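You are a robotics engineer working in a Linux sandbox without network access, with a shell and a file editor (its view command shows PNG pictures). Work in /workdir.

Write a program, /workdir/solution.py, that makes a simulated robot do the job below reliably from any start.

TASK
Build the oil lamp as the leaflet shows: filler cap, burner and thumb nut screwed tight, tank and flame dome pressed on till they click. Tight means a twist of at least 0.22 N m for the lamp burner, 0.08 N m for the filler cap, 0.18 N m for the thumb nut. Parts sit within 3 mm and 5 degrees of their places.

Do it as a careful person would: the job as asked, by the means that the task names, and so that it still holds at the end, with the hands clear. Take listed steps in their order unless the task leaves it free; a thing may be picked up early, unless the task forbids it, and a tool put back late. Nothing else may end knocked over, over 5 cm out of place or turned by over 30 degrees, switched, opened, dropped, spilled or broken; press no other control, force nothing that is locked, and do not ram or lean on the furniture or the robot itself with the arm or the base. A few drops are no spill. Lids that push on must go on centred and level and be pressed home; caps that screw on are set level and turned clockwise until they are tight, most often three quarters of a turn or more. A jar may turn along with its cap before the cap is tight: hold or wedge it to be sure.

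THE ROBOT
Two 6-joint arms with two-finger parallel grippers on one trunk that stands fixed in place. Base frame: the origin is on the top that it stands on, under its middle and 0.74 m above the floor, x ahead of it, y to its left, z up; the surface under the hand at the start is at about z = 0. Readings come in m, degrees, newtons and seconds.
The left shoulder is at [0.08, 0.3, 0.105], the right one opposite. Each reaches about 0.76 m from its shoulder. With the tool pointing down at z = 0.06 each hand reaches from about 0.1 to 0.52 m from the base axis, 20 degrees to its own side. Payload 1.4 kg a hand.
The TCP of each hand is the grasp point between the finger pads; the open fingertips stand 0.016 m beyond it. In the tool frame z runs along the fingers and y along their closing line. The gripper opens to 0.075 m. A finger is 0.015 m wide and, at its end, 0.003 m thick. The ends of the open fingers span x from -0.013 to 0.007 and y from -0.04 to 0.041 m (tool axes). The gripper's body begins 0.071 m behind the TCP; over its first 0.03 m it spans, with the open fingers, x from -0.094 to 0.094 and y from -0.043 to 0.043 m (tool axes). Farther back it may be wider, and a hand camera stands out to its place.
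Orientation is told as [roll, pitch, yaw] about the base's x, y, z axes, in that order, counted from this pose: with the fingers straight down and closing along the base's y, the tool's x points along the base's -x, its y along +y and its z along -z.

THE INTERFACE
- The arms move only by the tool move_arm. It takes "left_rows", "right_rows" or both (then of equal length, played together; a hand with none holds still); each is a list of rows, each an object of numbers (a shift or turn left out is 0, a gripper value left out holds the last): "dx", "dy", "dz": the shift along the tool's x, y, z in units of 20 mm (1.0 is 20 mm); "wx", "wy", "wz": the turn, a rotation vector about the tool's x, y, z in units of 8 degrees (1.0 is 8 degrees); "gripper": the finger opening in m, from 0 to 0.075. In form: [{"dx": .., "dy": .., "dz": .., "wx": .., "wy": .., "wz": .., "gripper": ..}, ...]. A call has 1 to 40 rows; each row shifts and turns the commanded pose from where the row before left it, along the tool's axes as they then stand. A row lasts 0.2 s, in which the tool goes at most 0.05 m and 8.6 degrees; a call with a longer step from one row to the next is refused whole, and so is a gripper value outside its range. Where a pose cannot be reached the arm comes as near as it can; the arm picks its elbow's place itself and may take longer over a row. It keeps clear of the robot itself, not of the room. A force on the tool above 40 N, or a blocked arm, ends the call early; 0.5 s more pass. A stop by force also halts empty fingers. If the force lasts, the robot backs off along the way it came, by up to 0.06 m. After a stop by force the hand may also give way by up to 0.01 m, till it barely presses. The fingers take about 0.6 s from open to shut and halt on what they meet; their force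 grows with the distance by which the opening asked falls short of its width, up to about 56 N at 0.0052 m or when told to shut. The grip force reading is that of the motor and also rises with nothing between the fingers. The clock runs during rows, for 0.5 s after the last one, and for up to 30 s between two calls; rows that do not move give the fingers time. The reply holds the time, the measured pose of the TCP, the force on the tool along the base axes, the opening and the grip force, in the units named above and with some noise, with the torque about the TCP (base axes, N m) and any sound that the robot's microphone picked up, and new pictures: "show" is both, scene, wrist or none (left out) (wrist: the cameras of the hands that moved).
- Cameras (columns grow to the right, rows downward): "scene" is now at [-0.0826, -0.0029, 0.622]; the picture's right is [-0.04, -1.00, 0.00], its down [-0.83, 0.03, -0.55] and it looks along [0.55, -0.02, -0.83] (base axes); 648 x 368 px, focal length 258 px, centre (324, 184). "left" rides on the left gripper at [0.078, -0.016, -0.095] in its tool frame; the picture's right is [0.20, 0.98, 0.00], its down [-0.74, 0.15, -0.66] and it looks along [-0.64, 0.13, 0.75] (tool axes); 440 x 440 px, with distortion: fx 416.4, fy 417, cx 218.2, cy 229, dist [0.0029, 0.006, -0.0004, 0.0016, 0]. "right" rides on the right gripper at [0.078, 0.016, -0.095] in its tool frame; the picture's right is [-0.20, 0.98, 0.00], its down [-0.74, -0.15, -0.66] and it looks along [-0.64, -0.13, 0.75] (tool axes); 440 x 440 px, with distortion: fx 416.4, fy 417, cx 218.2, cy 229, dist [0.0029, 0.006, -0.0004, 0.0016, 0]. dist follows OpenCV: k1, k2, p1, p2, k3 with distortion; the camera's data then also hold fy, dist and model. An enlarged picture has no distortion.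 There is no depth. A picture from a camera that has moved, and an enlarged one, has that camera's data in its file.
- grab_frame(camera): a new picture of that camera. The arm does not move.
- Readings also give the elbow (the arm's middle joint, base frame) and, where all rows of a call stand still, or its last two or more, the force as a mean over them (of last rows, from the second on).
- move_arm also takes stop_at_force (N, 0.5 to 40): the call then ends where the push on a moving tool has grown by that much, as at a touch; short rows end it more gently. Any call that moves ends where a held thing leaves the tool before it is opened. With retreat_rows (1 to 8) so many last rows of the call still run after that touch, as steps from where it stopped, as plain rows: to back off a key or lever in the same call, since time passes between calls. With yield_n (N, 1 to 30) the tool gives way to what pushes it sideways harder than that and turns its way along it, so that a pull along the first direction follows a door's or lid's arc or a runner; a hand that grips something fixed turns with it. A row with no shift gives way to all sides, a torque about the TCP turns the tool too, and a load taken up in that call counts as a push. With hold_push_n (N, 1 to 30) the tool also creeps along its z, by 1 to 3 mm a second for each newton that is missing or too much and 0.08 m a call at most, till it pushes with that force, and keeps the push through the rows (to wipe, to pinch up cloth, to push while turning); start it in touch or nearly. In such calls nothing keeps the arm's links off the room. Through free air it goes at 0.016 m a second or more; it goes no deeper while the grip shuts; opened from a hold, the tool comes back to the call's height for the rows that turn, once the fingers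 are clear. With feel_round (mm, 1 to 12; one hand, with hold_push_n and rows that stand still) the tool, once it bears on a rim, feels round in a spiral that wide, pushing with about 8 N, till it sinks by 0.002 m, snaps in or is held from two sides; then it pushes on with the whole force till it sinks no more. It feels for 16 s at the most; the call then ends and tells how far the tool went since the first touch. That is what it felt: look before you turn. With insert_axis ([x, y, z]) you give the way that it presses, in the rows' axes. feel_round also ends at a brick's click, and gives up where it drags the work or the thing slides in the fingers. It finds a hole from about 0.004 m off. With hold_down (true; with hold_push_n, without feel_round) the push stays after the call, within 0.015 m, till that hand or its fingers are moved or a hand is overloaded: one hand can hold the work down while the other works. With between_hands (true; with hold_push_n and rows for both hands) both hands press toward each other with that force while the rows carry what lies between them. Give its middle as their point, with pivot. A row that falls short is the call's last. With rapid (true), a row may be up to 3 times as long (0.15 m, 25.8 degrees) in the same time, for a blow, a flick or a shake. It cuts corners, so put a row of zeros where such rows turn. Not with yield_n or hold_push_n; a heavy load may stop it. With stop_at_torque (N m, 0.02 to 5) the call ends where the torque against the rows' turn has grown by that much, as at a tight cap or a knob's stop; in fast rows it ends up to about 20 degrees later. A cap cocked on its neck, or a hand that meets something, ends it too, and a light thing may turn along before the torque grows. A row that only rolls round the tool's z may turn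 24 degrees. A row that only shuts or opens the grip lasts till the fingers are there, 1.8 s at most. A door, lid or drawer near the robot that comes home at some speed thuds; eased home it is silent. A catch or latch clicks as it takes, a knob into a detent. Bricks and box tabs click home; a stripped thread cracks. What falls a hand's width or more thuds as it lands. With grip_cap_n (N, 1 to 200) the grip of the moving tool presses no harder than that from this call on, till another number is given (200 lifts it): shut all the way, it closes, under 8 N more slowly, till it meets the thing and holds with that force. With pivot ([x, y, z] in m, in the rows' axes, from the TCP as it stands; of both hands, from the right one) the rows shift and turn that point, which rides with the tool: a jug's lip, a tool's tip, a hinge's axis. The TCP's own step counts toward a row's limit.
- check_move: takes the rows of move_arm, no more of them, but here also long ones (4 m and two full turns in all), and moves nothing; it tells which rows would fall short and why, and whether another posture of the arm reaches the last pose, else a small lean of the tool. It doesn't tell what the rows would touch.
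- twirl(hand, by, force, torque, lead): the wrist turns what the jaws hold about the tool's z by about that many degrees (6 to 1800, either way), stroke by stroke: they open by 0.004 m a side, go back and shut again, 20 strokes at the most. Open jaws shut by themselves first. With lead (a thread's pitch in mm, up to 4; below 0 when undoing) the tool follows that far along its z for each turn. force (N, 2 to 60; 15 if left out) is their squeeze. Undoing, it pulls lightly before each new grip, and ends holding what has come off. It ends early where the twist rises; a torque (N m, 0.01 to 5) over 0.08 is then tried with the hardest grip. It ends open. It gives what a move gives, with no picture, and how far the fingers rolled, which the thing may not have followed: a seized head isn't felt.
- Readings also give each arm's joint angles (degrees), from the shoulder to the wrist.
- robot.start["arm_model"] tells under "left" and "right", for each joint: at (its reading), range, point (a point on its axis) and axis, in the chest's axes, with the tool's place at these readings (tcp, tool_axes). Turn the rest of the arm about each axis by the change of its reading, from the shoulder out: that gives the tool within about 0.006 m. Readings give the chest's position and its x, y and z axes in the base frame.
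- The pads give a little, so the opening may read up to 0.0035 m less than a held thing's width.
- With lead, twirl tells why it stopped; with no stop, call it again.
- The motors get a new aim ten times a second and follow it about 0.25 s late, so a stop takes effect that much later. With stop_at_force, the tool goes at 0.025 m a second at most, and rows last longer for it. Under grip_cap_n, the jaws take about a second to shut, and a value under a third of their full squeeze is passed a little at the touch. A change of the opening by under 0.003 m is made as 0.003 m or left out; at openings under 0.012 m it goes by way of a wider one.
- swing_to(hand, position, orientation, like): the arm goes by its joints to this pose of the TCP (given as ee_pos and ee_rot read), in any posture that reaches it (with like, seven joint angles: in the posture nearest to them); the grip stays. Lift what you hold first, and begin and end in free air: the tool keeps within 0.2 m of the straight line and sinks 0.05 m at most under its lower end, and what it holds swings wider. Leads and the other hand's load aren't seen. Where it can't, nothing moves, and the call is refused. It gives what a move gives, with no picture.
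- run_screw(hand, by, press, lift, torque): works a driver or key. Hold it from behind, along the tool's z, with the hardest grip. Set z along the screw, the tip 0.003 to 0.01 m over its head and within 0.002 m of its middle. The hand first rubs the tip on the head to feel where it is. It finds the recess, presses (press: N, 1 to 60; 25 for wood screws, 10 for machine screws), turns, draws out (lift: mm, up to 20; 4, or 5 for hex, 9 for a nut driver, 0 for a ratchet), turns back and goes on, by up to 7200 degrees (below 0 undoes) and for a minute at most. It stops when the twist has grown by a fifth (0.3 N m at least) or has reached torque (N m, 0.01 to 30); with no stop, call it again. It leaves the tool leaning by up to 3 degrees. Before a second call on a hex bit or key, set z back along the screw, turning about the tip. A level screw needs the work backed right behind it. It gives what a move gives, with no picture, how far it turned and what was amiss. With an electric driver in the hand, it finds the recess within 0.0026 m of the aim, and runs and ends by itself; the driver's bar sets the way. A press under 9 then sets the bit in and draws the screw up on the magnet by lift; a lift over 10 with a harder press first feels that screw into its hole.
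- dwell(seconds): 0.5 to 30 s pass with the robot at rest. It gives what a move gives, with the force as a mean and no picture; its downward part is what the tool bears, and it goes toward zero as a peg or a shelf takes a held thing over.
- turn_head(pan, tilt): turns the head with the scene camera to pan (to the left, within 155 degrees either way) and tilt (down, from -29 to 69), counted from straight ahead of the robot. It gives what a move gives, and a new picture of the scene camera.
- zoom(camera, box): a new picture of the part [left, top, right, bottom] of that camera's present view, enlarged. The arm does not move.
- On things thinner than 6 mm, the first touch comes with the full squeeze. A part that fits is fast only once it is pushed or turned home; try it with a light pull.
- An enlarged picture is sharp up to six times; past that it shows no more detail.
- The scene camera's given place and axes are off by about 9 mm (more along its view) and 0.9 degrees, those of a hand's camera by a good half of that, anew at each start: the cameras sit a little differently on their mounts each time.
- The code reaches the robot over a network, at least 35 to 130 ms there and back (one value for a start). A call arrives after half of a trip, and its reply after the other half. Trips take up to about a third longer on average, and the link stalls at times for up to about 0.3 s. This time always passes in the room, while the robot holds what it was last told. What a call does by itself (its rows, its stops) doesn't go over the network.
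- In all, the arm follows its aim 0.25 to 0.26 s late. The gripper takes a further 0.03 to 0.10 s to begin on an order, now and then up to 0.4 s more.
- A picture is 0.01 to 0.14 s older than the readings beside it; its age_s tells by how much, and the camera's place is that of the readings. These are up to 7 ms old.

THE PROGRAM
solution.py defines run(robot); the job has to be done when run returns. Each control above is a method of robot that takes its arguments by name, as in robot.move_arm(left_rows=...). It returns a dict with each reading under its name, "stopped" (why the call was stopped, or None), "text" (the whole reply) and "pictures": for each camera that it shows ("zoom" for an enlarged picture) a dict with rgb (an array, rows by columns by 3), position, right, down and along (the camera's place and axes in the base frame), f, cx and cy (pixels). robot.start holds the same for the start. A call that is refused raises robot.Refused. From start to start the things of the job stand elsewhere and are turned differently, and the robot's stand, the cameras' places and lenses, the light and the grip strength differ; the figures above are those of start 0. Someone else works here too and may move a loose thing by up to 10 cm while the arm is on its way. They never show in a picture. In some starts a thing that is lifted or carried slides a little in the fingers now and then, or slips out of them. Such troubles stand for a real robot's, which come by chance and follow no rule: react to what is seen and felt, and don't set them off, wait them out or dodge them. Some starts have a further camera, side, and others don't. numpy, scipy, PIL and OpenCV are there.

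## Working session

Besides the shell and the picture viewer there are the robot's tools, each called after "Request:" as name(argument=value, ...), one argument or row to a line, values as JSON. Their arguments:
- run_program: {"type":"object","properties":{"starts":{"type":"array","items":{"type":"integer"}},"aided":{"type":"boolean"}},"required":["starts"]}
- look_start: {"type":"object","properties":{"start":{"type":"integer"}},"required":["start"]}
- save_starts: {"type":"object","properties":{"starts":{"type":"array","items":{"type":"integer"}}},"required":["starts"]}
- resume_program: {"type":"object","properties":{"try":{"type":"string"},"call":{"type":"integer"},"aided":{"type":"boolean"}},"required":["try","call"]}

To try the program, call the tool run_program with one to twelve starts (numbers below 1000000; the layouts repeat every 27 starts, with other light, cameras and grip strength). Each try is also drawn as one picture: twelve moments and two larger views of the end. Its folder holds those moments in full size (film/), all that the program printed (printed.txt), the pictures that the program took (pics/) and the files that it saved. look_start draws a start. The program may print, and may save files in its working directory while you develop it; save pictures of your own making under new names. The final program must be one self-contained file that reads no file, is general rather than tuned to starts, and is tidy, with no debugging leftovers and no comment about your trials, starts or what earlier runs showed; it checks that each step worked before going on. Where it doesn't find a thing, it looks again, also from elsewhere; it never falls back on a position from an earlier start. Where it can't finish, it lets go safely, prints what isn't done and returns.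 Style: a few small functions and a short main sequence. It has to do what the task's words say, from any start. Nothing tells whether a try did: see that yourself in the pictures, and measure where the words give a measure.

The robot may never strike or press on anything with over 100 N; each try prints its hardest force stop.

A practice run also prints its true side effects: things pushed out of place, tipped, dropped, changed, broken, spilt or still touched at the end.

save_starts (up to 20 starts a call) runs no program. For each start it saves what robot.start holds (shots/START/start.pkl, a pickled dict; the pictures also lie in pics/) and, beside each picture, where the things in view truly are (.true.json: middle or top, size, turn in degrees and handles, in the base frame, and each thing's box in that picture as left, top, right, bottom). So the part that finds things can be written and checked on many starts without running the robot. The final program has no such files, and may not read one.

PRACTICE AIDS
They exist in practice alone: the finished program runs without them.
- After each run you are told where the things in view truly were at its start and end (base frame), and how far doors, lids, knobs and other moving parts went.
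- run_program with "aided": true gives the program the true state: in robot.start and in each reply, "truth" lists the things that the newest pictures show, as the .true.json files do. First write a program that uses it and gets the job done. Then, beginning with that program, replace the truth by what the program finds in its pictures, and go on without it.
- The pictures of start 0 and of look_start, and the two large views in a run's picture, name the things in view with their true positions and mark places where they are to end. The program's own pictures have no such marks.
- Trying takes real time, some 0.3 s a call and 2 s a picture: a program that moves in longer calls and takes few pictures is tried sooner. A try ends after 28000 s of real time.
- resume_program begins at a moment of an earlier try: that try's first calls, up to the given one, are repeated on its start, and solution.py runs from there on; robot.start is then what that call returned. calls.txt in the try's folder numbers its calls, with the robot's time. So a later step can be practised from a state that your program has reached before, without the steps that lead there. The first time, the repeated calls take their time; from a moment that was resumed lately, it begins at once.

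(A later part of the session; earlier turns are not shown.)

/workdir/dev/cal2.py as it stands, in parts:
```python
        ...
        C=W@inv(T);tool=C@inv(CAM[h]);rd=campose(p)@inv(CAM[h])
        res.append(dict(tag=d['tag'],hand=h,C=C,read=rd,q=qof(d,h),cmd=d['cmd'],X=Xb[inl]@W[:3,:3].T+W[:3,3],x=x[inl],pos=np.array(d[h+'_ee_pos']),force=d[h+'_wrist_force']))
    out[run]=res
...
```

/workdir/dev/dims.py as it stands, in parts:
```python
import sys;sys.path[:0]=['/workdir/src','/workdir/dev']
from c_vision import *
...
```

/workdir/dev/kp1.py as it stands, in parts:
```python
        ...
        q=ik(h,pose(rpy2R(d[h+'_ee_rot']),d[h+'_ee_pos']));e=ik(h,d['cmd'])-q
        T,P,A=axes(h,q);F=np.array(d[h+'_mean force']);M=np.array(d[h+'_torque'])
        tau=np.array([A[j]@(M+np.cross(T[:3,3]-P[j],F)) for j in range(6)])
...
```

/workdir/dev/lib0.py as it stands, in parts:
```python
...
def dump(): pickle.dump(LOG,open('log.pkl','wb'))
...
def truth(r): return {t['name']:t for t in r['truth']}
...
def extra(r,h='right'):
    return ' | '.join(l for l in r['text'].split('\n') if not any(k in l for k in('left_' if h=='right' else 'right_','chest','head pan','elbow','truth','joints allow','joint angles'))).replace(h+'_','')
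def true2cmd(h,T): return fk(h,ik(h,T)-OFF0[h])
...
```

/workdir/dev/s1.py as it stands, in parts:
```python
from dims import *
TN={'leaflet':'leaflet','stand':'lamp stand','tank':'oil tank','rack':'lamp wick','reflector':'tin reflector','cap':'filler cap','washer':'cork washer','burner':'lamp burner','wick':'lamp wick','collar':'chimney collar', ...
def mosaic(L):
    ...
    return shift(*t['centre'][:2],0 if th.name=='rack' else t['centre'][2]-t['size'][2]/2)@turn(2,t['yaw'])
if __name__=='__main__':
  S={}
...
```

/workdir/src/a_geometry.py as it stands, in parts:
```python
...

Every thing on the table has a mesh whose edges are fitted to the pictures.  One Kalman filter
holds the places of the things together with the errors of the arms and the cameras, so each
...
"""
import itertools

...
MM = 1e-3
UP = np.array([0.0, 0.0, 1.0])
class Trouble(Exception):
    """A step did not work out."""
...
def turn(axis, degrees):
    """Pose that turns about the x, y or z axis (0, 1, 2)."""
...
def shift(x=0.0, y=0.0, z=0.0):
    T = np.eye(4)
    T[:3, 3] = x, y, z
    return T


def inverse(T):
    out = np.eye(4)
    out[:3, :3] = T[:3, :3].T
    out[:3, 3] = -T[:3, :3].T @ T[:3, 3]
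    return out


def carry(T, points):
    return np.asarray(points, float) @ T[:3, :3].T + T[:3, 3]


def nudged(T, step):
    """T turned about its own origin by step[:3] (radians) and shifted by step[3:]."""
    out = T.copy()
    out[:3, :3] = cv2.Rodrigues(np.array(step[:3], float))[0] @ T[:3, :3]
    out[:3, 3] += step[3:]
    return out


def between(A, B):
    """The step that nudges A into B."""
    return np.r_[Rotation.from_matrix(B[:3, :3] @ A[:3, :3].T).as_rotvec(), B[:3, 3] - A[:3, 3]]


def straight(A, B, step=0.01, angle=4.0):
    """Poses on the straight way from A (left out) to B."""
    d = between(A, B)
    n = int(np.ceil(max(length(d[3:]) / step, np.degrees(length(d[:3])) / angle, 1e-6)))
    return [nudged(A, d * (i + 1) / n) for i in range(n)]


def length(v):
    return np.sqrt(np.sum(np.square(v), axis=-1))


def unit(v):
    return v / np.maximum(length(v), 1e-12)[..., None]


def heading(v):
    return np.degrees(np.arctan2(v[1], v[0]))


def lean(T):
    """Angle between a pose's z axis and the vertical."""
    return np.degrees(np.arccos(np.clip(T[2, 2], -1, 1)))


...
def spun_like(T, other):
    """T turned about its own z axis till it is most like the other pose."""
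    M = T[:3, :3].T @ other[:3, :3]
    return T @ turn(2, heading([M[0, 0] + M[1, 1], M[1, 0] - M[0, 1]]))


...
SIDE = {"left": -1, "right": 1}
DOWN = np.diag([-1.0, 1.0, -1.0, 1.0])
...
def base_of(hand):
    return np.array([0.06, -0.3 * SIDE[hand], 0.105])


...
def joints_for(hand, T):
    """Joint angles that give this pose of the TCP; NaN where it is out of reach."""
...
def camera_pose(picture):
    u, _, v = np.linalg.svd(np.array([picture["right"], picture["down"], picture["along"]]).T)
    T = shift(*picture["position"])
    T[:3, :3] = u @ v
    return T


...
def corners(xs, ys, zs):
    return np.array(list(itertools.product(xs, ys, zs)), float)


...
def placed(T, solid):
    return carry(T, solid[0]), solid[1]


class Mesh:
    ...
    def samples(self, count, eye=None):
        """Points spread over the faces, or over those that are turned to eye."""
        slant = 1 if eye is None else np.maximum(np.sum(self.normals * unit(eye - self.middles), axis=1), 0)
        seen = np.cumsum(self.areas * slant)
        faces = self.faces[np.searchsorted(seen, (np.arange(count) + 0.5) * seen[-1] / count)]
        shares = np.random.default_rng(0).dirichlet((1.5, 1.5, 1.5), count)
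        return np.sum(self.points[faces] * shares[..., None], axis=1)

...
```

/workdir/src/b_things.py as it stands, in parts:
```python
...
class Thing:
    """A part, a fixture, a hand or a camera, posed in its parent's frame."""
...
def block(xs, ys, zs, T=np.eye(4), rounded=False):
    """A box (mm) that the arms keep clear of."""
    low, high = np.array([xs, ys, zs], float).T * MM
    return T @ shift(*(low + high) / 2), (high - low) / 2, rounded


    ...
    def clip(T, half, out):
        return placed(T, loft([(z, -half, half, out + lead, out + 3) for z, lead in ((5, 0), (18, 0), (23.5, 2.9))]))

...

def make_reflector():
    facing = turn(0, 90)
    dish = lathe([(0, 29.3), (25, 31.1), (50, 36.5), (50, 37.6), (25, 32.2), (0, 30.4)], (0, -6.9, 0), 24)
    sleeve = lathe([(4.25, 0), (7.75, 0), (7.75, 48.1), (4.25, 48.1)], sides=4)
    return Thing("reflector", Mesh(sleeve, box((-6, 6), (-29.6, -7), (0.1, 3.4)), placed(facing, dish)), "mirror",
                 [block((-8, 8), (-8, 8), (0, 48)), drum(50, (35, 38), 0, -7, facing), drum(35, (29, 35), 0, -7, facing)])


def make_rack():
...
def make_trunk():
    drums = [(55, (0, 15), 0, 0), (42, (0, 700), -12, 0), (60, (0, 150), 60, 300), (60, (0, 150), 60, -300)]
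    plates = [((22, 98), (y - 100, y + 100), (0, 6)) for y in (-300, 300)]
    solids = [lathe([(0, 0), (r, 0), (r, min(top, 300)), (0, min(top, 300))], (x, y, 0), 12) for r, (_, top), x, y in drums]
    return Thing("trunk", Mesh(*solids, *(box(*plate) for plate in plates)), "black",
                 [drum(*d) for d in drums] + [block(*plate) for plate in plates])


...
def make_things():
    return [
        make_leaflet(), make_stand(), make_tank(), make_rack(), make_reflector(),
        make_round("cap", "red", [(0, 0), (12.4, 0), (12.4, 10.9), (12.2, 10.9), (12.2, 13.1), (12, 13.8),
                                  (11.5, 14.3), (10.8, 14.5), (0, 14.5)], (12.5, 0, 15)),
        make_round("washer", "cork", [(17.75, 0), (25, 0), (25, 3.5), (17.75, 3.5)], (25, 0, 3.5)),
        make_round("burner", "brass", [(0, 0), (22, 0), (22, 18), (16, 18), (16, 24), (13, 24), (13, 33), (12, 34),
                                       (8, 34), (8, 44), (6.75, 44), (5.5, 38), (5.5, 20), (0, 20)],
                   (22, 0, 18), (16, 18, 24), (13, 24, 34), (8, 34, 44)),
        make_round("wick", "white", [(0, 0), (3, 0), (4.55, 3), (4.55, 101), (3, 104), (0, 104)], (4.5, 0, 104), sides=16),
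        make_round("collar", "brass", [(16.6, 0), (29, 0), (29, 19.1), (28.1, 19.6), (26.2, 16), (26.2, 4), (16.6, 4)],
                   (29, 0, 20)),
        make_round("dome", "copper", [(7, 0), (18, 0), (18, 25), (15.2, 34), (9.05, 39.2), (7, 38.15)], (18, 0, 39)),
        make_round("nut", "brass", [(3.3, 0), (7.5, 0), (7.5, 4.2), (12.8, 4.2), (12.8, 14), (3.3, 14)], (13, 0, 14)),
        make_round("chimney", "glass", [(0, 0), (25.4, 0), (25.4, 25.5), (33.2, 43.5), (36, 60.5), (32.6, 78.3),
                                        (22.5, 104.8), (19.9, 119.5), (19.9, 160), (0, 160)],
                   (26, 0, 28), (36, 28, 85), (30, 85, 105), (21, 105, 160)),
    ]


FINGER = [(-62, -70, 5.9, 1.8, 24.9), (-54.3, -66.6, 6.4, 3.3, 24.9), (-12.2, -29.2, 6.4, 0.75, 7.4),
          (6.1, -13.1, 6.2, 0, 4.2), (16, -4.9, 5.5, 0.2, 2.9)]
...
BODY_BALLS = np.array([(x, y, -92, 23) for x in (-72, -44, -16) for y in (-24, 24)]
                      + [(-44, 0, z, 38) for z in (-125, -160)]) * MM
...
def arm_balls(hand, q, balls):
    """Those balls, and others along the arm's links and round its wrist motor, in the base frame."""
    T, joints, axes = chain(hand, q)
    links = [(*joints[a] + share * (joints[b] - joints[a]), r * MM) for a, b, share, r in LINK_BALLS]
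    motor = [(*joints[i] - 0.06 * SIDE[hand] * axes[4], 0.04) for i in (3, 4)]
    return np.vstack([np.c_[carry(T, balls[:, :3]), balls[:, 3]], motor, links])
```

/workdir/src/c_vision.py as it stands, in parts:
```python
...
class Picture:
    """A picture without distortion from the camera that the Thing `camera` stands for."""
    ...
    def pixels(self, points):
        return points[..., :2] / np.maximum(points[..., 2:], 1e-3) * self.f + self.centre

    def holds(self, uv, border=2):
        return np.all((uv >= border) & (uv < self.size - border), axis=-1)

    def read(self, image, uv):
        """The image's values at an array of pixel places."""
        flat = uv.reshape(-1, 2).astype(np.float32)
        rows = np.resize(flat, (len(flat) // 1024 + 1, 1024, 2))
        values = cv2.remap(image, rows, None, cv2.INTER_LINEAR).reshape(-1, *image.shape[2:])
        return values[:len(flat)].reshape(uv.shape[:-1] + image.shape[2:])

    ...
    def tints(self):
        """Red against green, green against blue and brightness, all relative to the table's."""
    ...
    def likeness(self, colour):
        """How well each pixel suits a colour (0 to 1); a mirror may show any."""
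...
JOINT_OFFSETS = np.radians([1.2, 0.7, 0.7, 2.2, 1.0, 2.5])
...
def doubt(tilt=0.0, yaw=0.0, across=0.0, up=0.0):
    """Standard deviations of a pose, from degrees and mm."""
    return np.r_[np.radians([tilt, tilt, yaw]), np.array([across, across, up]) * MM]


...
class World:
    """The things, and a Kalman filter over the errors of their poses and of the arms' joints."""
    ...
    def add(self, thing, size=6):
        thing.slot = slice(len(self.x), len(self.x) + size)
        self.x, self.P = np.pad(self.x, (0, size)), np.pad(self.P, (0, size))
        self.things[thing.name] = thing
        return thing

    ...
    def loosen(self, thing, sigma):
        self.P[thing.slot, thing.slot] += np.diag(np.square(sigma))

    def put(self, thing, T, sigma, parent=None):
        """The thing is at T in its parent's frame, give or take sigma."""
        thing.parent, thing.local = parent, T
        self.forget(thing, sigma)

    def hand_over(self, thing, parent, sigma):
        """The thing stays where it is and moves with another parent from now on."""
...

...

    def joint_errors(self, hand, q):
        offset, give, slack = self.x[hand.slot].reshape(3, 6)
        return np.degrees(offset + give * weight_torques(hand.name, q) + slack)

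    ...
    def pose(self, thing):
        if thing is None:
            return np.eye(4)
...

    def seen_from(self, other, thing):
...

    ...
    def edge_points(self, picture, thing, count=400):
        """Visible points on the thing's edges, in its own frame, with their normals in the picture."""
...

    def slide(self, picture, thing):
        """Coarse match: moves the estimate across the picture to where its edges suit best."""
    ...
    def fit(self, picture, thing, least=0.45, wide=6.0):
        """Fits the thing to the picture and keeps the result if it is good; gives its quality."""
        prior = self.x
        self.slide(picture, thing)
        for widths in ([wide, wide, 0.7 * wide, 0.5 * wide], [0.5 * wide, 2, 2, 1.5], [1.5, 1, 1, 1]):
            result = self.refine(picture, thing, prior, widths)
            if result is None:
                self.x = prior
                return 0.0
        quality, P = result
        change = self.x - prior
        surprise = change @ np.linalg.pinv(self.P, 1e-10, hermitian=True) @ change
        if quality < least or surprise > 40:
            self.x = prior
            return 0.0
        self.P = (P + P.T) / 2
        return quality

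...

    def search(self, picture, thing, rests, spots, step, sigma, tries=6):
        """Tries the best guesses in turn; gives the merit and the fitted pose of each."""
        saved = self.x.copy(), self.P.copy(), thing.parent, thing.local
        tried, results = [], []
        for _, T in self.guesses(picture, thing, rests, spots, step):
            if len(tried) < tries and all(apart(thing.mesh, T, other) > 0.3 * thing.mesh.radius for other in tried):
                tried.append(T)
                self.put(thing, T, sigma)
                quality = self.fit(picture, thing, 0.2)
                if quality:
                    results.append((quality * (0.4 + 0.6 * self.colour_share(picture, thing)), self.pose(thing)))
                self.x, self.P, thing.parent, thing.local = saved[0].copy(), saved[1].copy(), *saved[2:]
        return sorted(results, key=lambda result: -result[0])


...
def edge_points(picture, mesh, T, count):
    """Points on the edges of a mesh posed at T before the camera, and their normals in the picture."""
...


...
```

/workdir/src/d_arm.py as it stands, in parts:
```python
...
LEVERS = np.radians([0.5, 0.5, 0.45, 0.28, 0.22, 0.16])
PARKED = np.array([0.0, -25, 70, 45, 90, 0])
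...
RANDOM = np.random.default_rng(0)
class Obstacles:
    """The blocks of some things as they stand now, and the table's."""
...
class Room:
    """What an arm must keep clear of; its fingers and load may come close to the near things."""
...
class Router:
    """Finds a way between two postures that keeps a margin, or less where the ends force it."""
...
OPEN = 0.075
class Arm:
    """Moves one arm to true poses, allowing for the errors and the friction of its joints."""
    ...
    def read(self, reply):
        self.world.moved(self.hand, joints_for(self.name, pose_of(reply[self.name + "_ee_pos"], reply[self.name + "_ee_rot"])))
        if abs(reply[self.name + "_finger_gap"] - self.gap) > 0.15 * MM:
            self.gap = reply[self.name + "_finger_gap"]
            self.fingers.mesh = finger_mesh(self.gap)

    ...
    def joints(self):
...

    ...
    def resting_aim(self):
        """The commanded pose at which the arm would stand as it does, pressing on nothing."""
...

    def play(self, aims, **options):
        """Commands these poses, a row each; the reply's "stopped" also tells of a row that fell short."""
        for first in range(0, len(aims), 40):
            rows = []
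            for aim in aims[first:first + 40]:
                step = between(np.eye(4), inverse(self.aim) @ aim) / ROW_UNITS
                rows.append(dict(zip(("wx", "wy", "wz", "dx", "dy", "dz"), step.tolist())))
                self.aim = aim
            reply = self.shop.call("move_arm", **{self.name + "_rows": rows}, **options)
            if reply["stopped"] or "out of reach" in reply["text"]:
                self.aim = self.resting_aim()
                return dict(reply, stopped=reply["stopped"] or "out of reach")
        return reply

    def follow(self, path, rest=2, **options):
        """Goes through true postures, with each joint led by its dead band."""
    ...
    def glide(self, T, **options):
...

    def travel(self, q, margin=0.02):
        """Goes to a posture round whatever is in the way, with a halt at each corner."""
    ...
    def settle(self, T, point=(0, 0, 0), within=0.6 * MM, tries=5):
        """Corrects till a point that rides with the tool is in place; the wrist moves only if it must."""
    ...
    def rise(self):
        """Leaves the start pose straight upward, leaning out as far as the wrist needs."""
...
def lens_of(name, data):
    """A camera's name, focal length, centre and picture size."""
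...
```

```bash
cd /workdir; cat > src/e_shop.py <<'E'
from d_arm import *


# ---------------------------------------------------------------- looking

RESTS = {"cap": (0, 90, 180), "washer": (0,), "burner": (0, 90, 118), "wick": (90,), "collar": (0, 90, 180),
         "dome": (0, 90, 180), "nut": (0, 90, 180), "chimney": (0, 80, 99, 180), "reflector": (52, 90, -90)}
ANGULAR = ("leaflet", "stand", "tank", "rack", "reflector")
LEAST_FIT = {"glass": 0.2, "black": 0.3}
LEAST_MERIT = {"glass": 0.2, "mirror": 0.42}


def grid(step, xs=(-0.04, 0.74), ys=(-0.76, 0.76)):
    return corners(np.arange(*xs, step), np.arange(*ys, step), [0])


def resting(thing, tilt, yaw):
    """The thing's pose when it lies on the origin with that tilt."""
    T = turn(2, yaw) @ turn(0, -tilt)
    x, y, _ = carry(T, thing.mesh.centre) * (tilt != 0)
    return shift(-x, -y, -carry(T, thing.mesh.points)[:, 2].min()) @ T


def rests_of(thing, tilts):
    yaws = range(0, 360, 10 if thing.name in ANGULAR else 15)
    return [resting(thing, tilt, yaw) for tilt in tilts for yaw in (yaws if thing.name in ANGULAR or tilt % 180 else [0])]


def doubt_lying(thing, T):
    """How far off a guess of a thing that lies on something may be."""
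    if thing.name in ("leaflet", "reflector", "washer") or lean(T) % 180 > 1 or T[2, 3] > 0.005:
        return doubt(2 if thing.name == "leaflet" else 7, 7, 8, 4)
    return doubt(0.1, 6 * (thing.name in ANGULAR), 8, 0.2)


class Shop:
    """The robot with its arms and cameras, and all that it has seen."""

    def __init__(self, robot):
        self.robot, self.world = robot, World()
        self.things = {thing.name: self.world.add(thing) for thing in make_things()}
        self.world.put(self.world.add(make_trunk()), np.eye(4), doubt())
        self.head, self.top = self.world.add(Thing("scene")), self.world.add(Thing("table top"))
        self.arms = [Arm(self, name) for name in SIDE]
        self.arms[0].other, self.arms[1].other = self.arms[::-1]
        self.troubles = 0

    def call(self, control, **arguments):
        reply = getattr(self.robot, control)(**arguments)
        for arm in self.arms:
            arm.read(reply)
        return reply

    def zoom(self, camera, low, high):
        box = [int(round(v)) for v in (*low, *high)]
        return self.robot.zoom(camera=camera.lens[0], box=box)["pictures"]["zoom"]

    def close_up(self, camera, point, radius):
        """An enlarged picture of what lies within the radius round a point."""
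        _, f, centre, size = camera.lens
        at = carry(inverse(self.world.pose(camera)), point)
        half = size / size.min() * np.clip(f * radius / max(at[2], 0.02), size.min() / 10, size.min() / 2 - 1)
        middle = np.clip(at[:2] / max(at[2], 0.02) * f + centre, half, size - half)
        self.world.age(camera)
        return Picture(camera, self.zoom(camera, middle - half, middle + half))

    def overview(self, pan=0, tilt=55):
        """The head's whole view, pieced together from enlarged pictures."""
        data = self.call("turn_head", pan=pan, tilt=tilt)["pictures"]["scene"]
        self.head.lens = _, f, centre, size = lens_of("scene", data)
        self.world.put(self.head, camera_pose(data), doubt(0.9, 0.9, 8, 8))
        f, centre, whole = 2.8 * f, 2.8 * centre, np.zeros((*(2.8 * size[::-1]).astype(int), 3), np.uint8)
        for corner in itertools.product((0, 0.32, 0.64), repeat=2):
            tile = self.zoom(self.head, size * corner, size * np.add(corner, 0.36))
            k = f / tile["f"]
            M = np.array([[k, 0, centre[0] - k * tile["cx"]], [0, k, centre[1] - k * tile["cy"]]])
            cv2.warpAffine(np.uint8(tile["rgb"]), M, whole.shape[1::-1], whole, cv2.INTER_LINEAR, cv2.BORDER_TRANSPARENT)
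        return Picture(self.head, {"rgb": whole, "f": f, "cx": centre[0], "cy": centre[1]})

    def fit(self, picture, thing):
        return self.world.fit(picture, thing, LEAST_FIT.get(thing.colour, 0.38))

    def look(self, arm, point, radius, things=()):
        """Fits these things and all others in a hand's view; tells which of them were seen."""
        picture = self.close_up(arm.camera, point, radius)
        others = [thing for thing in self.things.values() if thing.local is not None and thing not in things]
        seen = [thing for thing in (arm.fingers, *things, *others) if thing.name != "leaflet" and self.fit(picture, thing)]
        return picture, seen

    # ------------------------------------------------------------ finding

    def floors(self, spots, thing):
        """The spots raised onto the stand, the tank or the rack where one of these lies under them."""
        spots = spots.copy()
        for under in (self.things[name] for name in ("stand", "rack", "tank")):
            if under.local is not None and thing.name not in ANGULAR[:4]:
                T, half, _ = under.blocks[0]
                T = self.world.pose(under) @ T
                inside = np.all(np.abs(carry(inverse(T), spots)[:, :2]) < half[:2], axis=1)
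                spots[inside, 2] = T[2, 3] + half[2]
        return spots

    def places(self, thing, step):
        """Rests and spots where the thing may be, the likelier ones first."""
        rack, spots = self.things["rack"], self.floors(grid(step), thing)
        if rack.local is not None and thing.name in ("wick", "washer"):
            holder = corners([0], [0], [8]) if thing.name == "wick" else corners(range(40, 101, 4), range(-20, 21, 4), (9, 18))
            yield rests_of(thing, [0]), carry(self.world.pose(rack), holder * MM)
        tilts = RESTS.get(thing.name, (0,))
        yield rests_of(thing, tilts[:1]), spots
        if tilts[1:]:
            yield rests_of(thing, tilts[1:]), spots
        if rack.local is not None and thing.name == "reflector":
            yield rests_of(thing, [0]), carry(self.world.pose(rack), [(-0.08, 0.025, 0.069)])

    def find(self, picture, thing):
        """Searches the picture for a thing whose place is not known."""
        step, best, thing.local = 0.008 if thing.name in ANGULAR else 0.004, (0, None), None
        for rests, spots in self.places(thing, step):
            found = self.world.search(picture, thing, rests, spots, step, doubt_lying, 30 if thing.colour == "mirror" else 8)
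            best = max([best, *found], key=lambda result: result[0])
            if best[0] > 1.35 * LEAST_MERIT.get(thing.colour, 0.32):
                break
        picture.maps = {"tints": picture.tints()}
        if best[0] > LEAST_MERIT.get(thing.colour, 0.32):
            self.world.put(thing, best[1], doubt_lying(thing, best[1]))
            self.world.fit(picture, thing, 0.2)
        return thing.local is not None

    def measure_top(self, picture):
        """Finds the table's edges, and keeps the arms from going past the far three."""
        T = self.world.pose(self.things["rack"])
        spots = carry(T, grid(0.01, (-1.2, 1.2), (-1.2, 0.6)))
        at = carry(inverse(self.world.pose(self.head)), spots)
        table = cv2.erode(picture.likeness("table"), np.ones((7, 7), np.uint8))
        on = carry(inverse(T), spots[(picture.read(table, picture.pixels(at)) > 0.5) & (at[:, 2] > 0.2)]) / MM
        (left, front, _), (right, back, _) = np.percentile(on, (0.1, 99.9), axis=0)
        self.top.blocks = [block(xs, ys, (-100, 1500)) for xs, ys in (
            ((left - 500, left - 100), (front + 300, back)), ((right + 10, right + 500), (front, back)),
            ((left, right), (back + 10, back + 500)))]
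        self.top.edges = np.array([(left, front), (right, back)]) * MM
        self.world.put(self.top, np.eye(4), doubt(), self.things["rack"])

    def viewpoint(self, arm, point, distances=(0.22, 0.3), hidden=(), worth=lambda way: 0):
        """A posture from which the hand's camera has a clear view of the point."""
        room, sight = Room(arm), Obstacles(self.world, [t for t in self.world.placed() if t not in hidden])
        eye, ray = arm.camera.local[:3, 3], unit(arm.camera.local[:3, 2] + (0.12, 0, 0.1))
        outward, options = heading(point - base_of(arm.name)), []
        for yaw, tilt, distance in itertools.product(range(-75, 76, 15), range(-20, 51, 10), distances):
            T = turn(2, outward + yaw) @ turn(1, -tilt) @ DOWN
            way = T[:3, :3] @ ray
            T[:3, 3] = point - distance * way - T[:3, :3] @ eye
            ease = room.ease(T)
            if ease > 12:
                line = point - np.arange(0.04, distance, 0.015)[:, None] * way
                clear = min(sight.gaps(line)[1:].min(), (cdist(line, room.others[:, :3]) - room.others[:, 3]).min())
                options.append((ease + min(clear, 0.025) / 0.002 + worth(way) + RANDOM.normal(0, 0.3), joints_for(arm.name, T)))
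        return max(options, key=lambda option: option[0]) if options else (-np.inf, None)

    def look_at(self, point, radius, things=(), arms=None, **wishes):
        """Takes the arm with the best view there and looks."""
        (_, q), arm = max(((self.viewpoint(arm, point, **wishes), arm) for arm in arms or self.arms), key=lambda o: o[0][0])
        if q is None:
            raise Trouble("no place to look from")
        arm.travel(q, 0.035)
        return self.look(arm, point, radius, things)

    def park(self, *arms):
        for arm in arms:
            if length((arm.joints() - PARKED) * LEVERS) > 0.05:
                arm.travel(PARKED)

    def survey(self):
        """Finds every thing anew, or confirms it where it was."""
        self.park(*self.arms)
        picture = self.overview()
        for thing in self.things.values():
            if thing.local is None or not (thing.mounted or self.fit(picture, thing)):
                self.find(picture, thing)
        if self.top.local is None and self.things["rack"].local is not None:
            self.measure_top(picture)

    def get_ready(self):
        """Measures each hand's camera against its fingers, clears the view and looks round."""
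        for arm in self.arms:
            for gap in (0.02, OPEN):
                arm.grip(gap)
                self.look(arm, arm.pose()[:3, 3], 1.0)
            arm.rise()
        self.survey()
        for arm in self.arms:
            stand = self.things["stand"]
            for down in (-1, 1):
                self.look_at(carry(self.world.pose(stand), (0, 0, 0.04)), 1.0, [stand], [arm], distances=(0.3, 0.36),
                             hidden=[stand], worth=lambda way: 6 * down * way[2])
            self.park(arm)
E
python3 - <<'E'
s=open('/workdir/src/c_vision.py').read()
s=s.replace("def search(self, picture, thing, rests, spots, step, sigma, tries=6):","def search(self, picture, thing, rests, spots, step, doubt_of, tries):").replace("self.put(thing, T, sigma)\n                quality","self.put(thing, T, doubt_of(thing, T))\n                quality")
s=s.replace('''    def joint_errors(''','''    def age(self, camera):
        """A little fresh doubt before each picture keeps the filter willing to learn."""
        self.loosen(camera, doubt(0.02, 0.02, 0.04, 0.04))
        if camera.parent:
            self.loosen(camera.parent, np.r_[0.015 * JOINT_OFFSETS, np.zeros(12)])

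    def joint_errors(''')
s=s.replace('''        prior = self.x
        self.slide(picture, thing)
''','''        prior, middle = self.x, carry(self.seen_from(picture.camera, thing), thing.mesh.centre)
        if not picture.holds(picture.pixels(middle), -picture.f * thing.mesh.radius / max(middle[2], 0.02)):
            return 0.0
        self.slide(picture, thing)
''')
open('/workdir/src/c_vision.py','w').write(s)
s=open('/workdir/src/b_things.py').read()
s=s.replace("make_rack(), make_reflector(),\n","make_rack(),\n").replace("""(21, 105, 160)),
    ]""","""(21, 105, 160)),
        make_reflector(),
    ]""")
open('/workdir/src/b_things.py','w').write(s)
E
cat > src/f_job.py <<'E'
from e_shop import *


# ---------------------------------------------------------------- taking and laying down

Grip = collections.namedtuple("Grip", "points width bite tilt yaws askew force")
ROUND = range(0, 360, 15)
GRIPS = {  # where the pads bear, the width there, how far they reach down (mm), best tilt, choices, squeeze (N)
    "stand": Grip([(42, -32, 19), (-42, -32, 19)], 65.6, 10, 0, (0, 180), (0,), 200),
    "tank": Grip([(0, 0, 34)], 58, 22, 0, (0, 180), (0, -8, 8, -16, 16), 200),
    "cap": Grip([(0, 0, 9)], 24.8, 11, 10, ROUND, (0,), 30),
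    "washer": Grip([(0, 0, 2.4)], 50, 2.8, 0, ROUND, (0,), 15),
    "burner": Grip([(0, 0, 12)], 44, 14, 10, ROUND, (0,), 30),
    "wick": Grip([(0, 0, 98)], 9.1, 7, 25, ROUND, (0,), 15),
    "collar": Grip([(0, 0, 12)], 58, 13, 15, ROUND, (0,), 30),
    "dome": Grip([(0, 0, 21.5)], 36, 9, 15, ROUND, (0,), 200),
    "reflector": Grip([(0, 0, 39)], 15.5, 16, 60, (90, -90), (0, -10, 10, -20, 20), 200),
    "nut": Grip([(0, 0, 9.5)], 25.6, 10, 30, ROUND, (0,), 30),
    "chimney": Grip([(0, 0, 141)], 39.8, 26, 42, ROUND, (0,), 30),
}
PAD = np.array([(x, 0, z) for z in np.arange(-12, 16.1, 0.5) for x in np.arange(-30, 6.1, 0.5)
                if x > np.interp(z, *np.array(FINGER)[:, :2].T)]) * MM
BACK, LIFT = shift(z=-0.06), shift(z=0.045)


def opening(part, spare=22):
    return min(OPEN, (GRIPS[part.name].width + spare) * MM)


def grasp_pose(part, T, choice):
    """The tool's pose for holding the part, which is at T."""
    point, yaw, tilt, askew = choice
    tool = T @ shift(*np.multiply(point, MM)) @ turn(2, yaw) @ turn(1, -tilt) @ turn(0, askew) @ DOWN
    heights = PAD @ tool[2, :3]
    return tool @ shift(*-PAD[heights < heights.min() + GRIPS[part.name].bite * MM].mean(0))


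def squeezed(part, held):
    """The part's pose in the hand once the pads have centred it."""
    points = np.multiply(GRIPS[part.name].points, MM)
    point = points[np.argmin(length(carry(held, points)))]
    normal = unit(held[1, :3] * (1, 1, 0))
    normal = np.round(normal) if part.name in ANGULAR else normal
    lever = np.cross(held[:3, :3] @ normal, (0, 1, 0))
    out = nudged(held, np.r_[unit(lever) * np.arcsin(min(length(lever), 1)), 0, 0, 0])
    out[:3, 3] += carry(held, point) * (1, 0, 1) - carry(out, point)
    return out


def touching(shop, part, T):
    """The table, the part and whatever it touches at T."""
    obstacles = Obstacles(shop.world, shop.world.placed())
    gaps = obstacles.gaps(carry(T, part.mesh.samples(200))).min(1)
    return {None, part, *(owner for owner, gap in zip(obstacles.owners, gaps) if gap < 5 * MM)}


def takings(shop, part, but=()):
    """Ways to take the part, best first: the arm, the choice of grasp and the part's pose in the hand."""
    T, grip, options = shop.world.pose(part), GRIPS[part.name], []
    near = touching(shop, part, T)
    rooms = [Room(arm, opening(part), near, [arm.other, *but]) for arm in shop.arms]
    for choice in itertools.product(grip.points, grip.yaws, range(-130, 131, 5), grip.askew):
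        slope = (T @ turn(2, choice[1]) @ turn(1, -choice[2]) @ turn(0, choice[3]))[2]
        if slope[2] > 0.45 and abs(slope[1]) < 0.45:
            tool = grasp_pose(part, T, choice)
            cost = abs(choice[2] - grip.tilt) / 5 + abs(choice[3]) / 3 + 10 * abs(slope[1])
            for room in rooms:
                ease = room.ease(tool, tool @ BACK, LIFT @ tool)
                if ease > 0:
                    merit = ease - cost + RANDOM.normal(0, 0.1 + min(shop.troubles, 2))
                    options.append((merit, room.arm, choice, squeezed(part, inverse(tool) @ T)))
    return [option[1:] for option in sorted(options, key=lambda option: -option[0])]


def sight_part(shop, arm, part):
    """Looks at a loose part from close by; it must be about where it was thought to be."""
    before = shop.world.pose(part)
    middle = carry(before, part.mesh.centre)
    picture, seen = shop.look(arm, middle, part.mesh.radius + 0.03, [part])
    if part not in seen:
        raise Trouble(f"the {part.name} is not where it was")


def check_grip(arm, part):
    if not -4.5 < arm.gap / MM - GRIPS[part.name].width < 2:
        raise Trouble(f"the {part.name} is not in the grip")


def take(shop, part, arm, choice):
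    """Closes in on the part, looking twice on the way, and grips it."""
    world = shop.world

    def goal():
        return grasp_pose(part, world.pose(part), choice)

    shop.park(arm.other)
    arm.grip(opening(part))
    arm.travel(joints_for(arm.name, goal() @ BACK))
    sight_part(shop, arm, part)
    arm.glide(goal() @ shift(z=-0.03))
    sight_part(shop, arm, part)
    arm.settle(goal() @ shift(z=-0.02), within=MM)
    arm.glide(goal() @ shift(z=-0.002), stop_at_force=15)
    arm.settle(goal(), within=0.7 * MM)
    arm.grip(0, GRIPS[part.name].force)
    check_grip(arm, part)
    world.put(part, squeezed(part, world.seen_from(arm.hand, part)), doubt(1.5, 1.5, 0.7, 0.7), arm.hand)
    arm.load = part


def lift(shop, arm):
    arm.glide(LIFT @ arm.pose())
    check_grip(arm, arm.load)


def let_go(shop, arm, parent=None, spare=12):
    """Opens the fingers and draws them back."""
    part, arm.load = arm.load, None
    shop.world.hand_over(part, parent, doubt(1.5, 1.5, 1.5, 1.5))
    arm.grip(opening(part, spare))
    arm.glide(arm.pose() @ shift(z=-0.035))


def free_spots(shop, part, avoid=np.zeros((0, 3))):
    """Spots on the table with room round them for the part and a hand."""
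    spots = grid(0.025, (0.1, 0.55), (-0.6, 0.6))
    low, high = shop.top.edges
    on = carry(inverse(shop.world.pose(shop.top)), spots)[:, :2]
    spots = spots[np.all((on > low + 0.1) & (on < high - 0.1), axis=1)]
    obstacles = Obstacles(shop.world, [thing for thing in shop.world.placed() if thing is not part])
    room = np.minimum(obstacles.gaps(spots + 0.01 * UP)[1:].min(0), cdist(spots, avoid).min(1, initial=1))
    room -= length(part.mesh.points[:, :2]).max()
    return spots[room > 0.025], room[room > 0.025]


def layings(shop, part, avoid):
    """Poses in which to lay the part down so that it is easy to take and mount, best first."""
    spots, room = free_spots(shop, part, avoid)
    here, options = shop.world.pose(part)[:3, 3], []
    bases = [base_of(name) for name in (SIDE if part.name != "reflector" else ["left"])]
    for spot, space in zip(spots, room):
        base = min(bases, key=lambda base: length(spot - base))
        cost = 10 * abs(length((spot - base)[:2]) - 0.33) + 3 * length(spot - here) - 20 * min(space, 0.07)
        for tilt, turned in itertools.product(RESTS.get(part.name, (0,))[:2], range(-150, 181, 30)):
            yaw = heading(spot - base) - 90 * (part.name != "tank") + turned
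            options.append((cost + abs(turned) / 100 + 3 * (tilt != RESTS.get(part.name, (0,))[0]), spot, tilt, yaw))
    return [shift(*spot) @ resting(part, tilt, yaw) for _, spot, tilt, yaw in sorted(options, key=lambda o: o[0])[:1500]]


def set_aside(shop, part, avoid=np.zeros((0, 3))):
    """Moves a loose part to a better place on the table."""
    ways = takings(shop, part)[:40]
    rooms = {arm: Room(arm, opening(part), [None], [arm.other, part]) for arm in shop.arms}
    for T in layings(shop, part, avoid):
        for arm, choice, held in ways:
            tool = T @ inverse(held)
            if tool[2, 2] < -0.5 and rooms[arm].ease(tool, tool @ BACK, LIFT @ tool) > 9:
                take(shop, part, arm, choice)
                lift(shop, arm)
                return lay_down(shop, arm, T)
    raise Trouble(f"no way to move the {part.name}")


def lay_down(shop, arm, T):
    world, part = shop.world, arm.load

    def goal(height):
        held = world.seen_from(arm.hand, part)
        return shift(z=height) @ (T if part.name in ANGULAR else spun_like(T, planned @ held)) @ inverse(held)

    planned = T @ inverse(world.seen_from(arm.hand, part))
    sight_load(shop, arm)
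    arm.travel(joints_for(arm.name, goal(0.04)))
    sight_load(shop, arm)
    arm.glide(goal(0.006))
    arm.settle(goal(0.004), within=1.5 * MM)
    arm.follow(arm.line(goal(-0.001), 0.003), stop_at_force=8)
    let_go(shop, arm, spare=22)
    world.put(part, T, doubt_lying(part, T))
    sight_part(shop, arm, part)


def sight_load(shop, arm):
    """Measures how the part sits in the hand, where it may have slid."""
    part = arm.load
    check_grip(arm, part)
    for slid in (doubt(1, 1, 0.5, 0.5), doubt(10, 10, 5, 5)):
        shop.world.loosen(part, slid)
        if part in shop.look(arm, arm.pose()[:3, 3], 0.06, [part])[1]:
            return


# ---------------------------------------------------------------- the stand's place

PLATE = np.array([p for p in corners(np.linspace(-81, 81, 9), np.linspace(-79, 79, 9), [8]) if abs(p[:2]).max() > 78]) * MM


def slide_path(start, goal, delay, count=24):
    """Poses of the stand from start to goal; it begins to turn after a share of the shift."""
    step = between(start, goal)
    return [nudged(start, np.r_[step[:3] * np.clip(t - delay, 0, 1), step[3:] * min(t, 1)])
            for t in np.linspace(0, 1 + delay, count)]


def plan_slide(shop):
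    """The path to a place where both arms can work on the lamp, and the parts that lie in the way."""
    world, stand = shop.world, shop.things["stand"]
    start = world.pose(stand)
    obstacles = Obstacles(world, [thing for thing in world.placed() if thing is not stand])
    now, plans = obstacles.gaps(carry(start, PLATE)).min(1), []
    for spot, delay in itertools.product(grid(0.02, (0.21, 0.3), (-0.08, 0.081)), (0, 0.5, 1)):
        goal = shift(*spot) @ turn(2, heading(spot - base_of("left")) - 62)
        path = slide_path(start, goal, delay)
        swept = np.vstack([carry(T, PLATE) for T in path])
        passing, staying = obstacles.gaps(swept).min(1), obstacles.gaps(carry(goal, PLATE)).min(1)
        tall = np.array([owner is shop.things["chimney"] for owner in obstacles.owners])
        hit = (passing < np.minimum(0.015, now - 0.002) + 0.06 * tall) | (staying < 0.025 + 0.08 * tall)
        blockers = {owner for owner, blocked in zip(obstacles.owners[1:], hit[1:]) if blocked}
        cost = sum(1 if thing.name in GRIPS and thing.name not in ("wick", "washer") else 20 for thing in blockers)
        plans.append((cost + 12 * length(spot - (0.25, 0, 0)) + 0.1 * delay, path, blockers, swept))
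    return min(plans, key=lambda plan: plan[0])[1:]


def slide_on(shop, path):
    """Drags the stand by a pair of its clips as far along the path as one grasp allows."""
    world, stand, options = shop.world, shop.things["stand"], []
    for arm, choice, held in takings(shop, stand)[:60]:
        room, count = Room(arm, OPEN, [None], [arm.other, stand]), 0
        post = Obstacles(world, [stand])
        for T in path:
            tool = T @ inverse(held)
            if room.ease(tool, tool @ BACK) < 4:
                break
            links = arm_balls(arm.name, joints_for(arm.name, tool), BODY_BALLS)
            if np.min(post.gaps(carry(path[0] @ inverse(T), links[:, :3])) - links[:, 3]) < 0.012:
                break
            count += 1
        options.append((count - len(options) / 20, count, arm, choice))
    if not options or max(count for _, count, _, _ in options) < 3:
        raise Trouble("no way to move the stand")
    _, count, arm, choice = max(options, key=lambda option: option[0])
    take(shop, stand, arm, choice)
    tools = [T @ inverse(world.seen_from(arm.hand, stand)) for T in path[:count]]
    arm.follow([joints_for(arm.name, T) for a, b in zip(tools, tools[1:]) for T in straight(a, b)])
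    arm.play(straight(arm.aim, arm.resting_aim()))
    let_go(shop, arm)
    T = world.pose(stand)
    world.put(stand, shift(*T[:2, 3]) @ turn(2, heading(T[:, 0])), doubt(0.1, 5, 8, 0.2))
    sight_part(shop, arm, stand)
    return path[count - 1:]
E
sed -i 's/^import itertools$/import collections\nimport itertools/' src/a_geometry.py
cat > dev/har.py <<'E'
"""dev harness: tracing, checkpoints"""
import sys,time,pickle,os,glob
sys.path[:0]=['/workdir/src','/workdir/dev']
import importlib
import f_job,e_shop,d_arm,c_vision
from f_job import *
try:
    import g_mount
    from g_mount import *
except ImportError: pass
from PIL import Image
np.set_printoptions(precision=1,suppress=True,linewidth=200)
TN={'leaflet':'leaflet','stand':'lamp stand','tank':'oil tank','rack':'lamp wick','reflector':'tin reflector','cap':'filler cap','washer':'cork washer','burner':'lamp burner','wick':'lamp wick','collar':'chimney collar','dome':'flame dome','nut':'thumb nut','chimney':'glass chimney'}
class S: n=0;f=None;shop=None;truth={};t0=time.time();pics=0;last=None;sim=0;save=True;raw=False
def T(*a):
    if S.f is None: S.f=open('trace.txt','a',buffering=1)
    print(*a,file=S.f)
def extra(r):
    return ' | '.join(l for l in r['text'].split('\n') if l.strip() and not l.startswith(('left_','right_','chest','head pan','truth','time:')) and 'joints allow' not in l and 'pics/' not in l)[:400]
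class Proxy:
    def __init__(s,robot): s.r=robot;s.start=robot.start;s.Refused=robot.Refused
    def __getattr__(s,name):
        if name.startswith('__') or name=='r': raise AttributeError(name)
        def f(**kw):
            r=getattr(s.r,name)(**kw);S.n+=1;S.last=r
            for t in r.get('truth',[]) or []: S.truth[t['name']]=t
            if name=='zoom': return r
            h='left' if 'left_rows' in kw or kw.get('hand')=='left' else 'right';rows=kw.get(h+'_rows',[]);S.sim=r.get('time',0)
            o={k:(np.round(v,3).tolist() if not isinstance(v,(bool,str)) else v) for k,v in kw.items() if not k.endswith('rows')}
            T('#%d t%.0f %s %s n%d'%(S.n,S.sim,name.replace('move_arm',''),h[0].upper(),len(rows)),o or '','p',np.array(r[h+'_ee_pos'])*1e3,'F',np.array(r.get(h+'_mean force',r[h+'_wrist_force'])),'M',np.round(r[h+'_torque'],2).tolist(),'g%.1f/%.0f'%(r[h+'_finger_gap']*1e3,r[h+'_grasp_force']),extra(r))
            return r
        return f
def draw(w,pic,things,rgb,k=1):
    im=np.asarray(rgb).astype(np.uint8).copy()
    for t,ok in things:
        if t.local is None: continue
        P,n=w.edge_points(pic,t,160);uv=pic.pixels(carry(w.seen_from(pic.camera,t),P))
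        for u in np.round(uv).astype(int): im[u[1]-1:u[1]+1,u[0]-1:u[0]+1]=(0,255,255) if ok else (255,0,0)
    return im
_zoom=Shop.zoom
def zoom(s,*a):
    d=_zoom(s,*a);S.data=d;return d
Shop.zoom=zoom
_fit=Shop.fit;FITS=[]
def fit(s,pic,th):
    b=s.world.seen_from(pic.camera,th);q=_fit(s,pic,th);a=s.world.seen_from(pic.camera,th)
    if q: FITS.append((th,'%s %.2f/%.1f'%(th.name.split()[-1],q,1e3*length(carry(a,th.mesh.centre)-carry(b,th.mesh.centre)))))
    return q
Shop.fit=fit
_look=Shop.look
def look(s,arm,point,radius,things=()):
    FITS.clear()
    if S.raw: pre=pickle.dumps(s.world)
    pic,seen=_look(s,arm,point,radius,things);miss=[t for t in things if t not in seen]
    T('  #%d look %s:'%(S.n,arm.name[0].upper()),', '.join(f for _,f in FITS),'MISS '+' '.join(t.name for t in miss) if miss else '')
    if S.save: Image.fromarray(draw(s.world,pic,[(t,1) for t in seen]+[(t,0) for t in miss],S.data['rgb'])).save('v%03d.jpg'%S.n,quality=88)
    if S.raw or miss: pickle.dump((pre if S.raw else pickle.dumps(s.world),arm.camera.name,S.data,[t.name for t in things]),open('raw%03d.pkl'%S.n,'wb'))
    return pic,seen
Shop.look=look
_survey=Shop.survey;_over=Shop.overview
def overview(s,*a,**k):
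    S.ov=_over(s,*a,**k);return S.ov
Shop.overview=overview
def survey(s,*a,**k):
    try: return _survey(s,*a,**k)
    finally:
        if getattr(S,'ov',None) is not None:
            Image.fromarray(draw(s.world,S.ov,[(t,1) for t in s.things.values()],S.ov.rgb)).save('v%03d_survey.jpg'%S.n,quality=85);S.ov=None
        T('  survey',report(s))
Shop.survey=survey
_find=Shop.find
def find(s,pic,th,*a,**k):
    t=time.time();r=_find(s,pic,th,*a,**k)
    if not r or S.n>40: T('  find',th.name,r,'%.1fs'%(time.time()-t))
    return r
Shop.find=find
def report(s):
    o=[]
    for n,t in s.things.items():
        if t.local is None: o.append(n+' ?');continue
        P=s.world.pose(t);c=carry(P,t.mesh.centre);tr=S.truth.get(TN[n])
        o.append('%s %s'%(n,np.round((c-(tr['centre'] if tr and n not in('rack','leaflet') else 0))*1e3).astype(int).tolist())+(' L%d'%lean(P) if lean(P)>3 else ''))
    return '; '.join(o).replace(', ',',')
def traced(mod,name,show=lambda *a,**k:''):
    f=getattr(mod,name)
    def g(*a,**k):
        T('>',name,*[x.name for x in a if hasattr(x,'name')],*[x for x in a if isinstance(x,tuple) and len(x)==4],'(real %.0fs)'%(time.time()-S.t0));return f(*a,**k)
    for m in (f_job,sys.modules.get('g_mount'),sys.modules[__name__]):
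        if m and hasattr(m,name): setattr(m,name,g)
for n in('take','lay_down','let_go','slide_on','set_aside'): traced(f_job,n)
def checkpoint(shop,tag,**kw):
    r=shop.robot;shop.robot=None
    pickle.dump((shop,S.n,S.truth,kw),open('cp_%s.pkl'%tag,'wb'));shop.robot=r;T('== checkpoint',tag,'call',S.n)
def restore(robot,run,tag):
    shop,S.n,S.truth,kw=pickle.load(open('/workdir/runs/%s/cp_%s.pkl'%(run,tag),'rb'));shop.robot=Proxy(robot)
    for n,t in shop.things.items():
        new={x.name:x for x in make_things()}[n];t.mesh,t.blocks=new.mesh,new.blocks
    return shop
def calib(shop):
    for a in shop.arms:
        x=shop.world.x;sd=np.sqrt(np.diag(shop.world.P))
        T('  calib',a.name,np.degrees(x[a.hand.slot][:6]).round(2).tolist(),'sd',np.degrees(sd[a.hand.slot][:6]).round(2).tolist(),'cam',np.degrees(x[a.camera.slot][:3]).round(2).tolist(),(x[a.camera.slot][3:]*1e3).round(1).tolist())
E
cat > solution.py <<'E'
import sys; sys.path.insert(0,'/workdir/dev')
from har import *
def run(robot):
    S.raw=True
    shop=Shop(Proxy(robot))
    shop.get_ready();calib(shop);T(report(shop));checkpoint(shop,'ready')
    path,blockers,swept=plan_slide(shop);T('slide',path[-1][:2,3]*1e3,heading(path[-1][:,0]),[b.name for b in blockers])
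    for b in blockers: set_aside(shop,b,swept)
    checkpoint(shop,'clear')
    while len(path)>1: path=slide_on(shop,path)
    shop.survey();calib(shop);checkpoint(shop,'stand')
E
cat > dev/fake.py <<'E'
"""kinematic stand-in robot with the true world given: checks the planning code only"""
from har import *
def make(start):
    import json
    p=pickle.load(open('/workdir/shots/%d/start.pkl'%start,'rb'))
    L=pickle.load(open('/workdir/runs/013_start%d/log.pkl'%start,'rb'));tr={t['name']:t for e in L[:2] for t in e['truth']}
    class R: start=p
    shop=Shop(R);w=shop.world
    for n,th in shop.things.items():
        t=tr[TN[n]]
        X=shift(*t['centre'])@turn(2,t['yaw'])@turn(0,-t['tilt'])@shift(*-th.mesh.centre) if n=='reflector' else shift(*t['centre'][:2],0 if n=='rack' else t['centre'][2]-t['size'][2]/2)@turn(2,t['yaw'])
        if n=='washer' and t['tilt']>5: X=shift(*t['centre'][:2],.018)
        w.put(th,X,doubt())
    for a in shop.arms: a.hand.q=PARKED.copy()
    shop.top.edges=np.array([(-.4,-.5),(1,.3)]);w.put(shop.top,np.eye(4),doubt(),shop.things['rack'])
    return shop
STARTS=(0,1,2,3,4,6,7,8,9,10,11,12)
if __name__=='__main__':
  for s in STARTS:
    shop=make(s);t=time.time();path,bl,sw=plan_slide(shop);o=['%d'%s,path[-1][:2,3]*1e3,[b.name for b in bl],'%.1fs'%(time.time()-t)]
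    for n in GRIPS:
        t=time.time();W=takings(shop,shop.things[n]);o.append('%s:%d'%(n[:4],len(W))+(W[0][0].name[0].upper()+'%d'%W[0][1][2] if W else '!!!'))
        if W:
            a=W[0][0];q=joints_for(a.name,grasp_pose(shop.things[n],shop.world.pose(shop.things[n]),W[0][1])@BACK);Router(Room(a),PARKED,q,.02).way()
    print(*o,'%.1fs'%(time.time()-t))
E
cd dev; python3 fake.py
```

```text
0 [290. -60.] ['chimney'] 0.5s stan:20R0 tank:94L0 cap:177R10 wash:80L5 burn:225R10 wick:119L25 coll:189L15 dome:198R15 refl:54L-5 nut:17L35 chim:156R40 0.8s
1 [230.  60.] [] 0.4s stan:40L0 tank:67L0 cap:319R10 wash:94L5 burn:210R10 wick:110L25 coll:306R15 dome:160R15 refl:13L70 nut:266R30 chim:110R40 0.5s
2 [230. -40.] ['tank', 'rack', 'dome'] 0.4s stan:59R0 tank:105R0 cap:199R10 wash:177L0 burn:93R15 wick:160R25 coll:217R15 dome:261R15 refl:0!!! nut:16R40 chim:42R40 0.3s
3 [230.  20.] ['collar', 'burner'] 0.4s stan:42L0 tank:123L0 cap:184R10 wash:86L0 burn:244L10 wick:107L25 coll:372L15 dome:308R15 refl:0!!! nut:264L30 chim:116R40 0.5s
4 [250.  20.] [] 0.4s stan:45L0 tank:93L0 cap:256R10 wash:66L-15 burn:258R10 wick:122L25 coll:211R15 dome:197R15 refl:42L60 nut:339R30 chim:71R40 0.5s
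6 [210.  60.] [] 0.4s stan:39L0 tank:47L15 cap:199R10 wash:103L5 burn:178L10 wick:119L25 coll:311R15 dome:340R15 refl:23L60 nut:135L25 chim:99R40 0.5s
7 [230.  20.] ['chimney'] 0.4s stan:45L0 tank:42L10 cap:192R10 wash:113L5 burn:163L15 wick:139L25 coll:226L15 dome:189R15 refl:35L60 nut:8R-15 chim:65L40 0.6s
8 [250.   0.] [] 0.4s stan:51L0 tank:68L10 cap:250R10 wash:78L5 burn:200R10 wick:124L25 coll:174R15 dome:271R15 refl:38L-5 nut:199R30 chim:100R40 0.5s
9 [250.   0.] ['dome'] 0.4s stan:41R0 tank:143L0 cap:203R10 wash:105L0 burn:220R10 wick:134L25 coll:178R15 dome:354L15 refl:54L50 nut:42L30 chim:100R40 0.5s
10 [250.   0.] ['chimney'] 0.4s stan:25L5 tank:60L5 cap:194R10 wash:17L30 burn:28L30 wick:28L40 coll:17R0 dome:192R15 refl:0!!! nut:301R30 chim:177R40 0.7s
11 [290. -20.] [] 0.4s stan:48R5 tank:91L0 cap:181R10 wash:125L0 burn:189R10 wick:136L25 coll:175R15 dome:132R15 refl:11L75 nut:86L30 chim:33R40 0.5s
12 [230. -20.] ['rack', 'reflector'] 0.4s stan:58R0 tank:124L0 cap:171R10 wash:127L0 burn:188R10 wick:155L25 coll:225R15 dome:193R15 refl:65R70 nut:157R30 chim:68R40 0.4s
```

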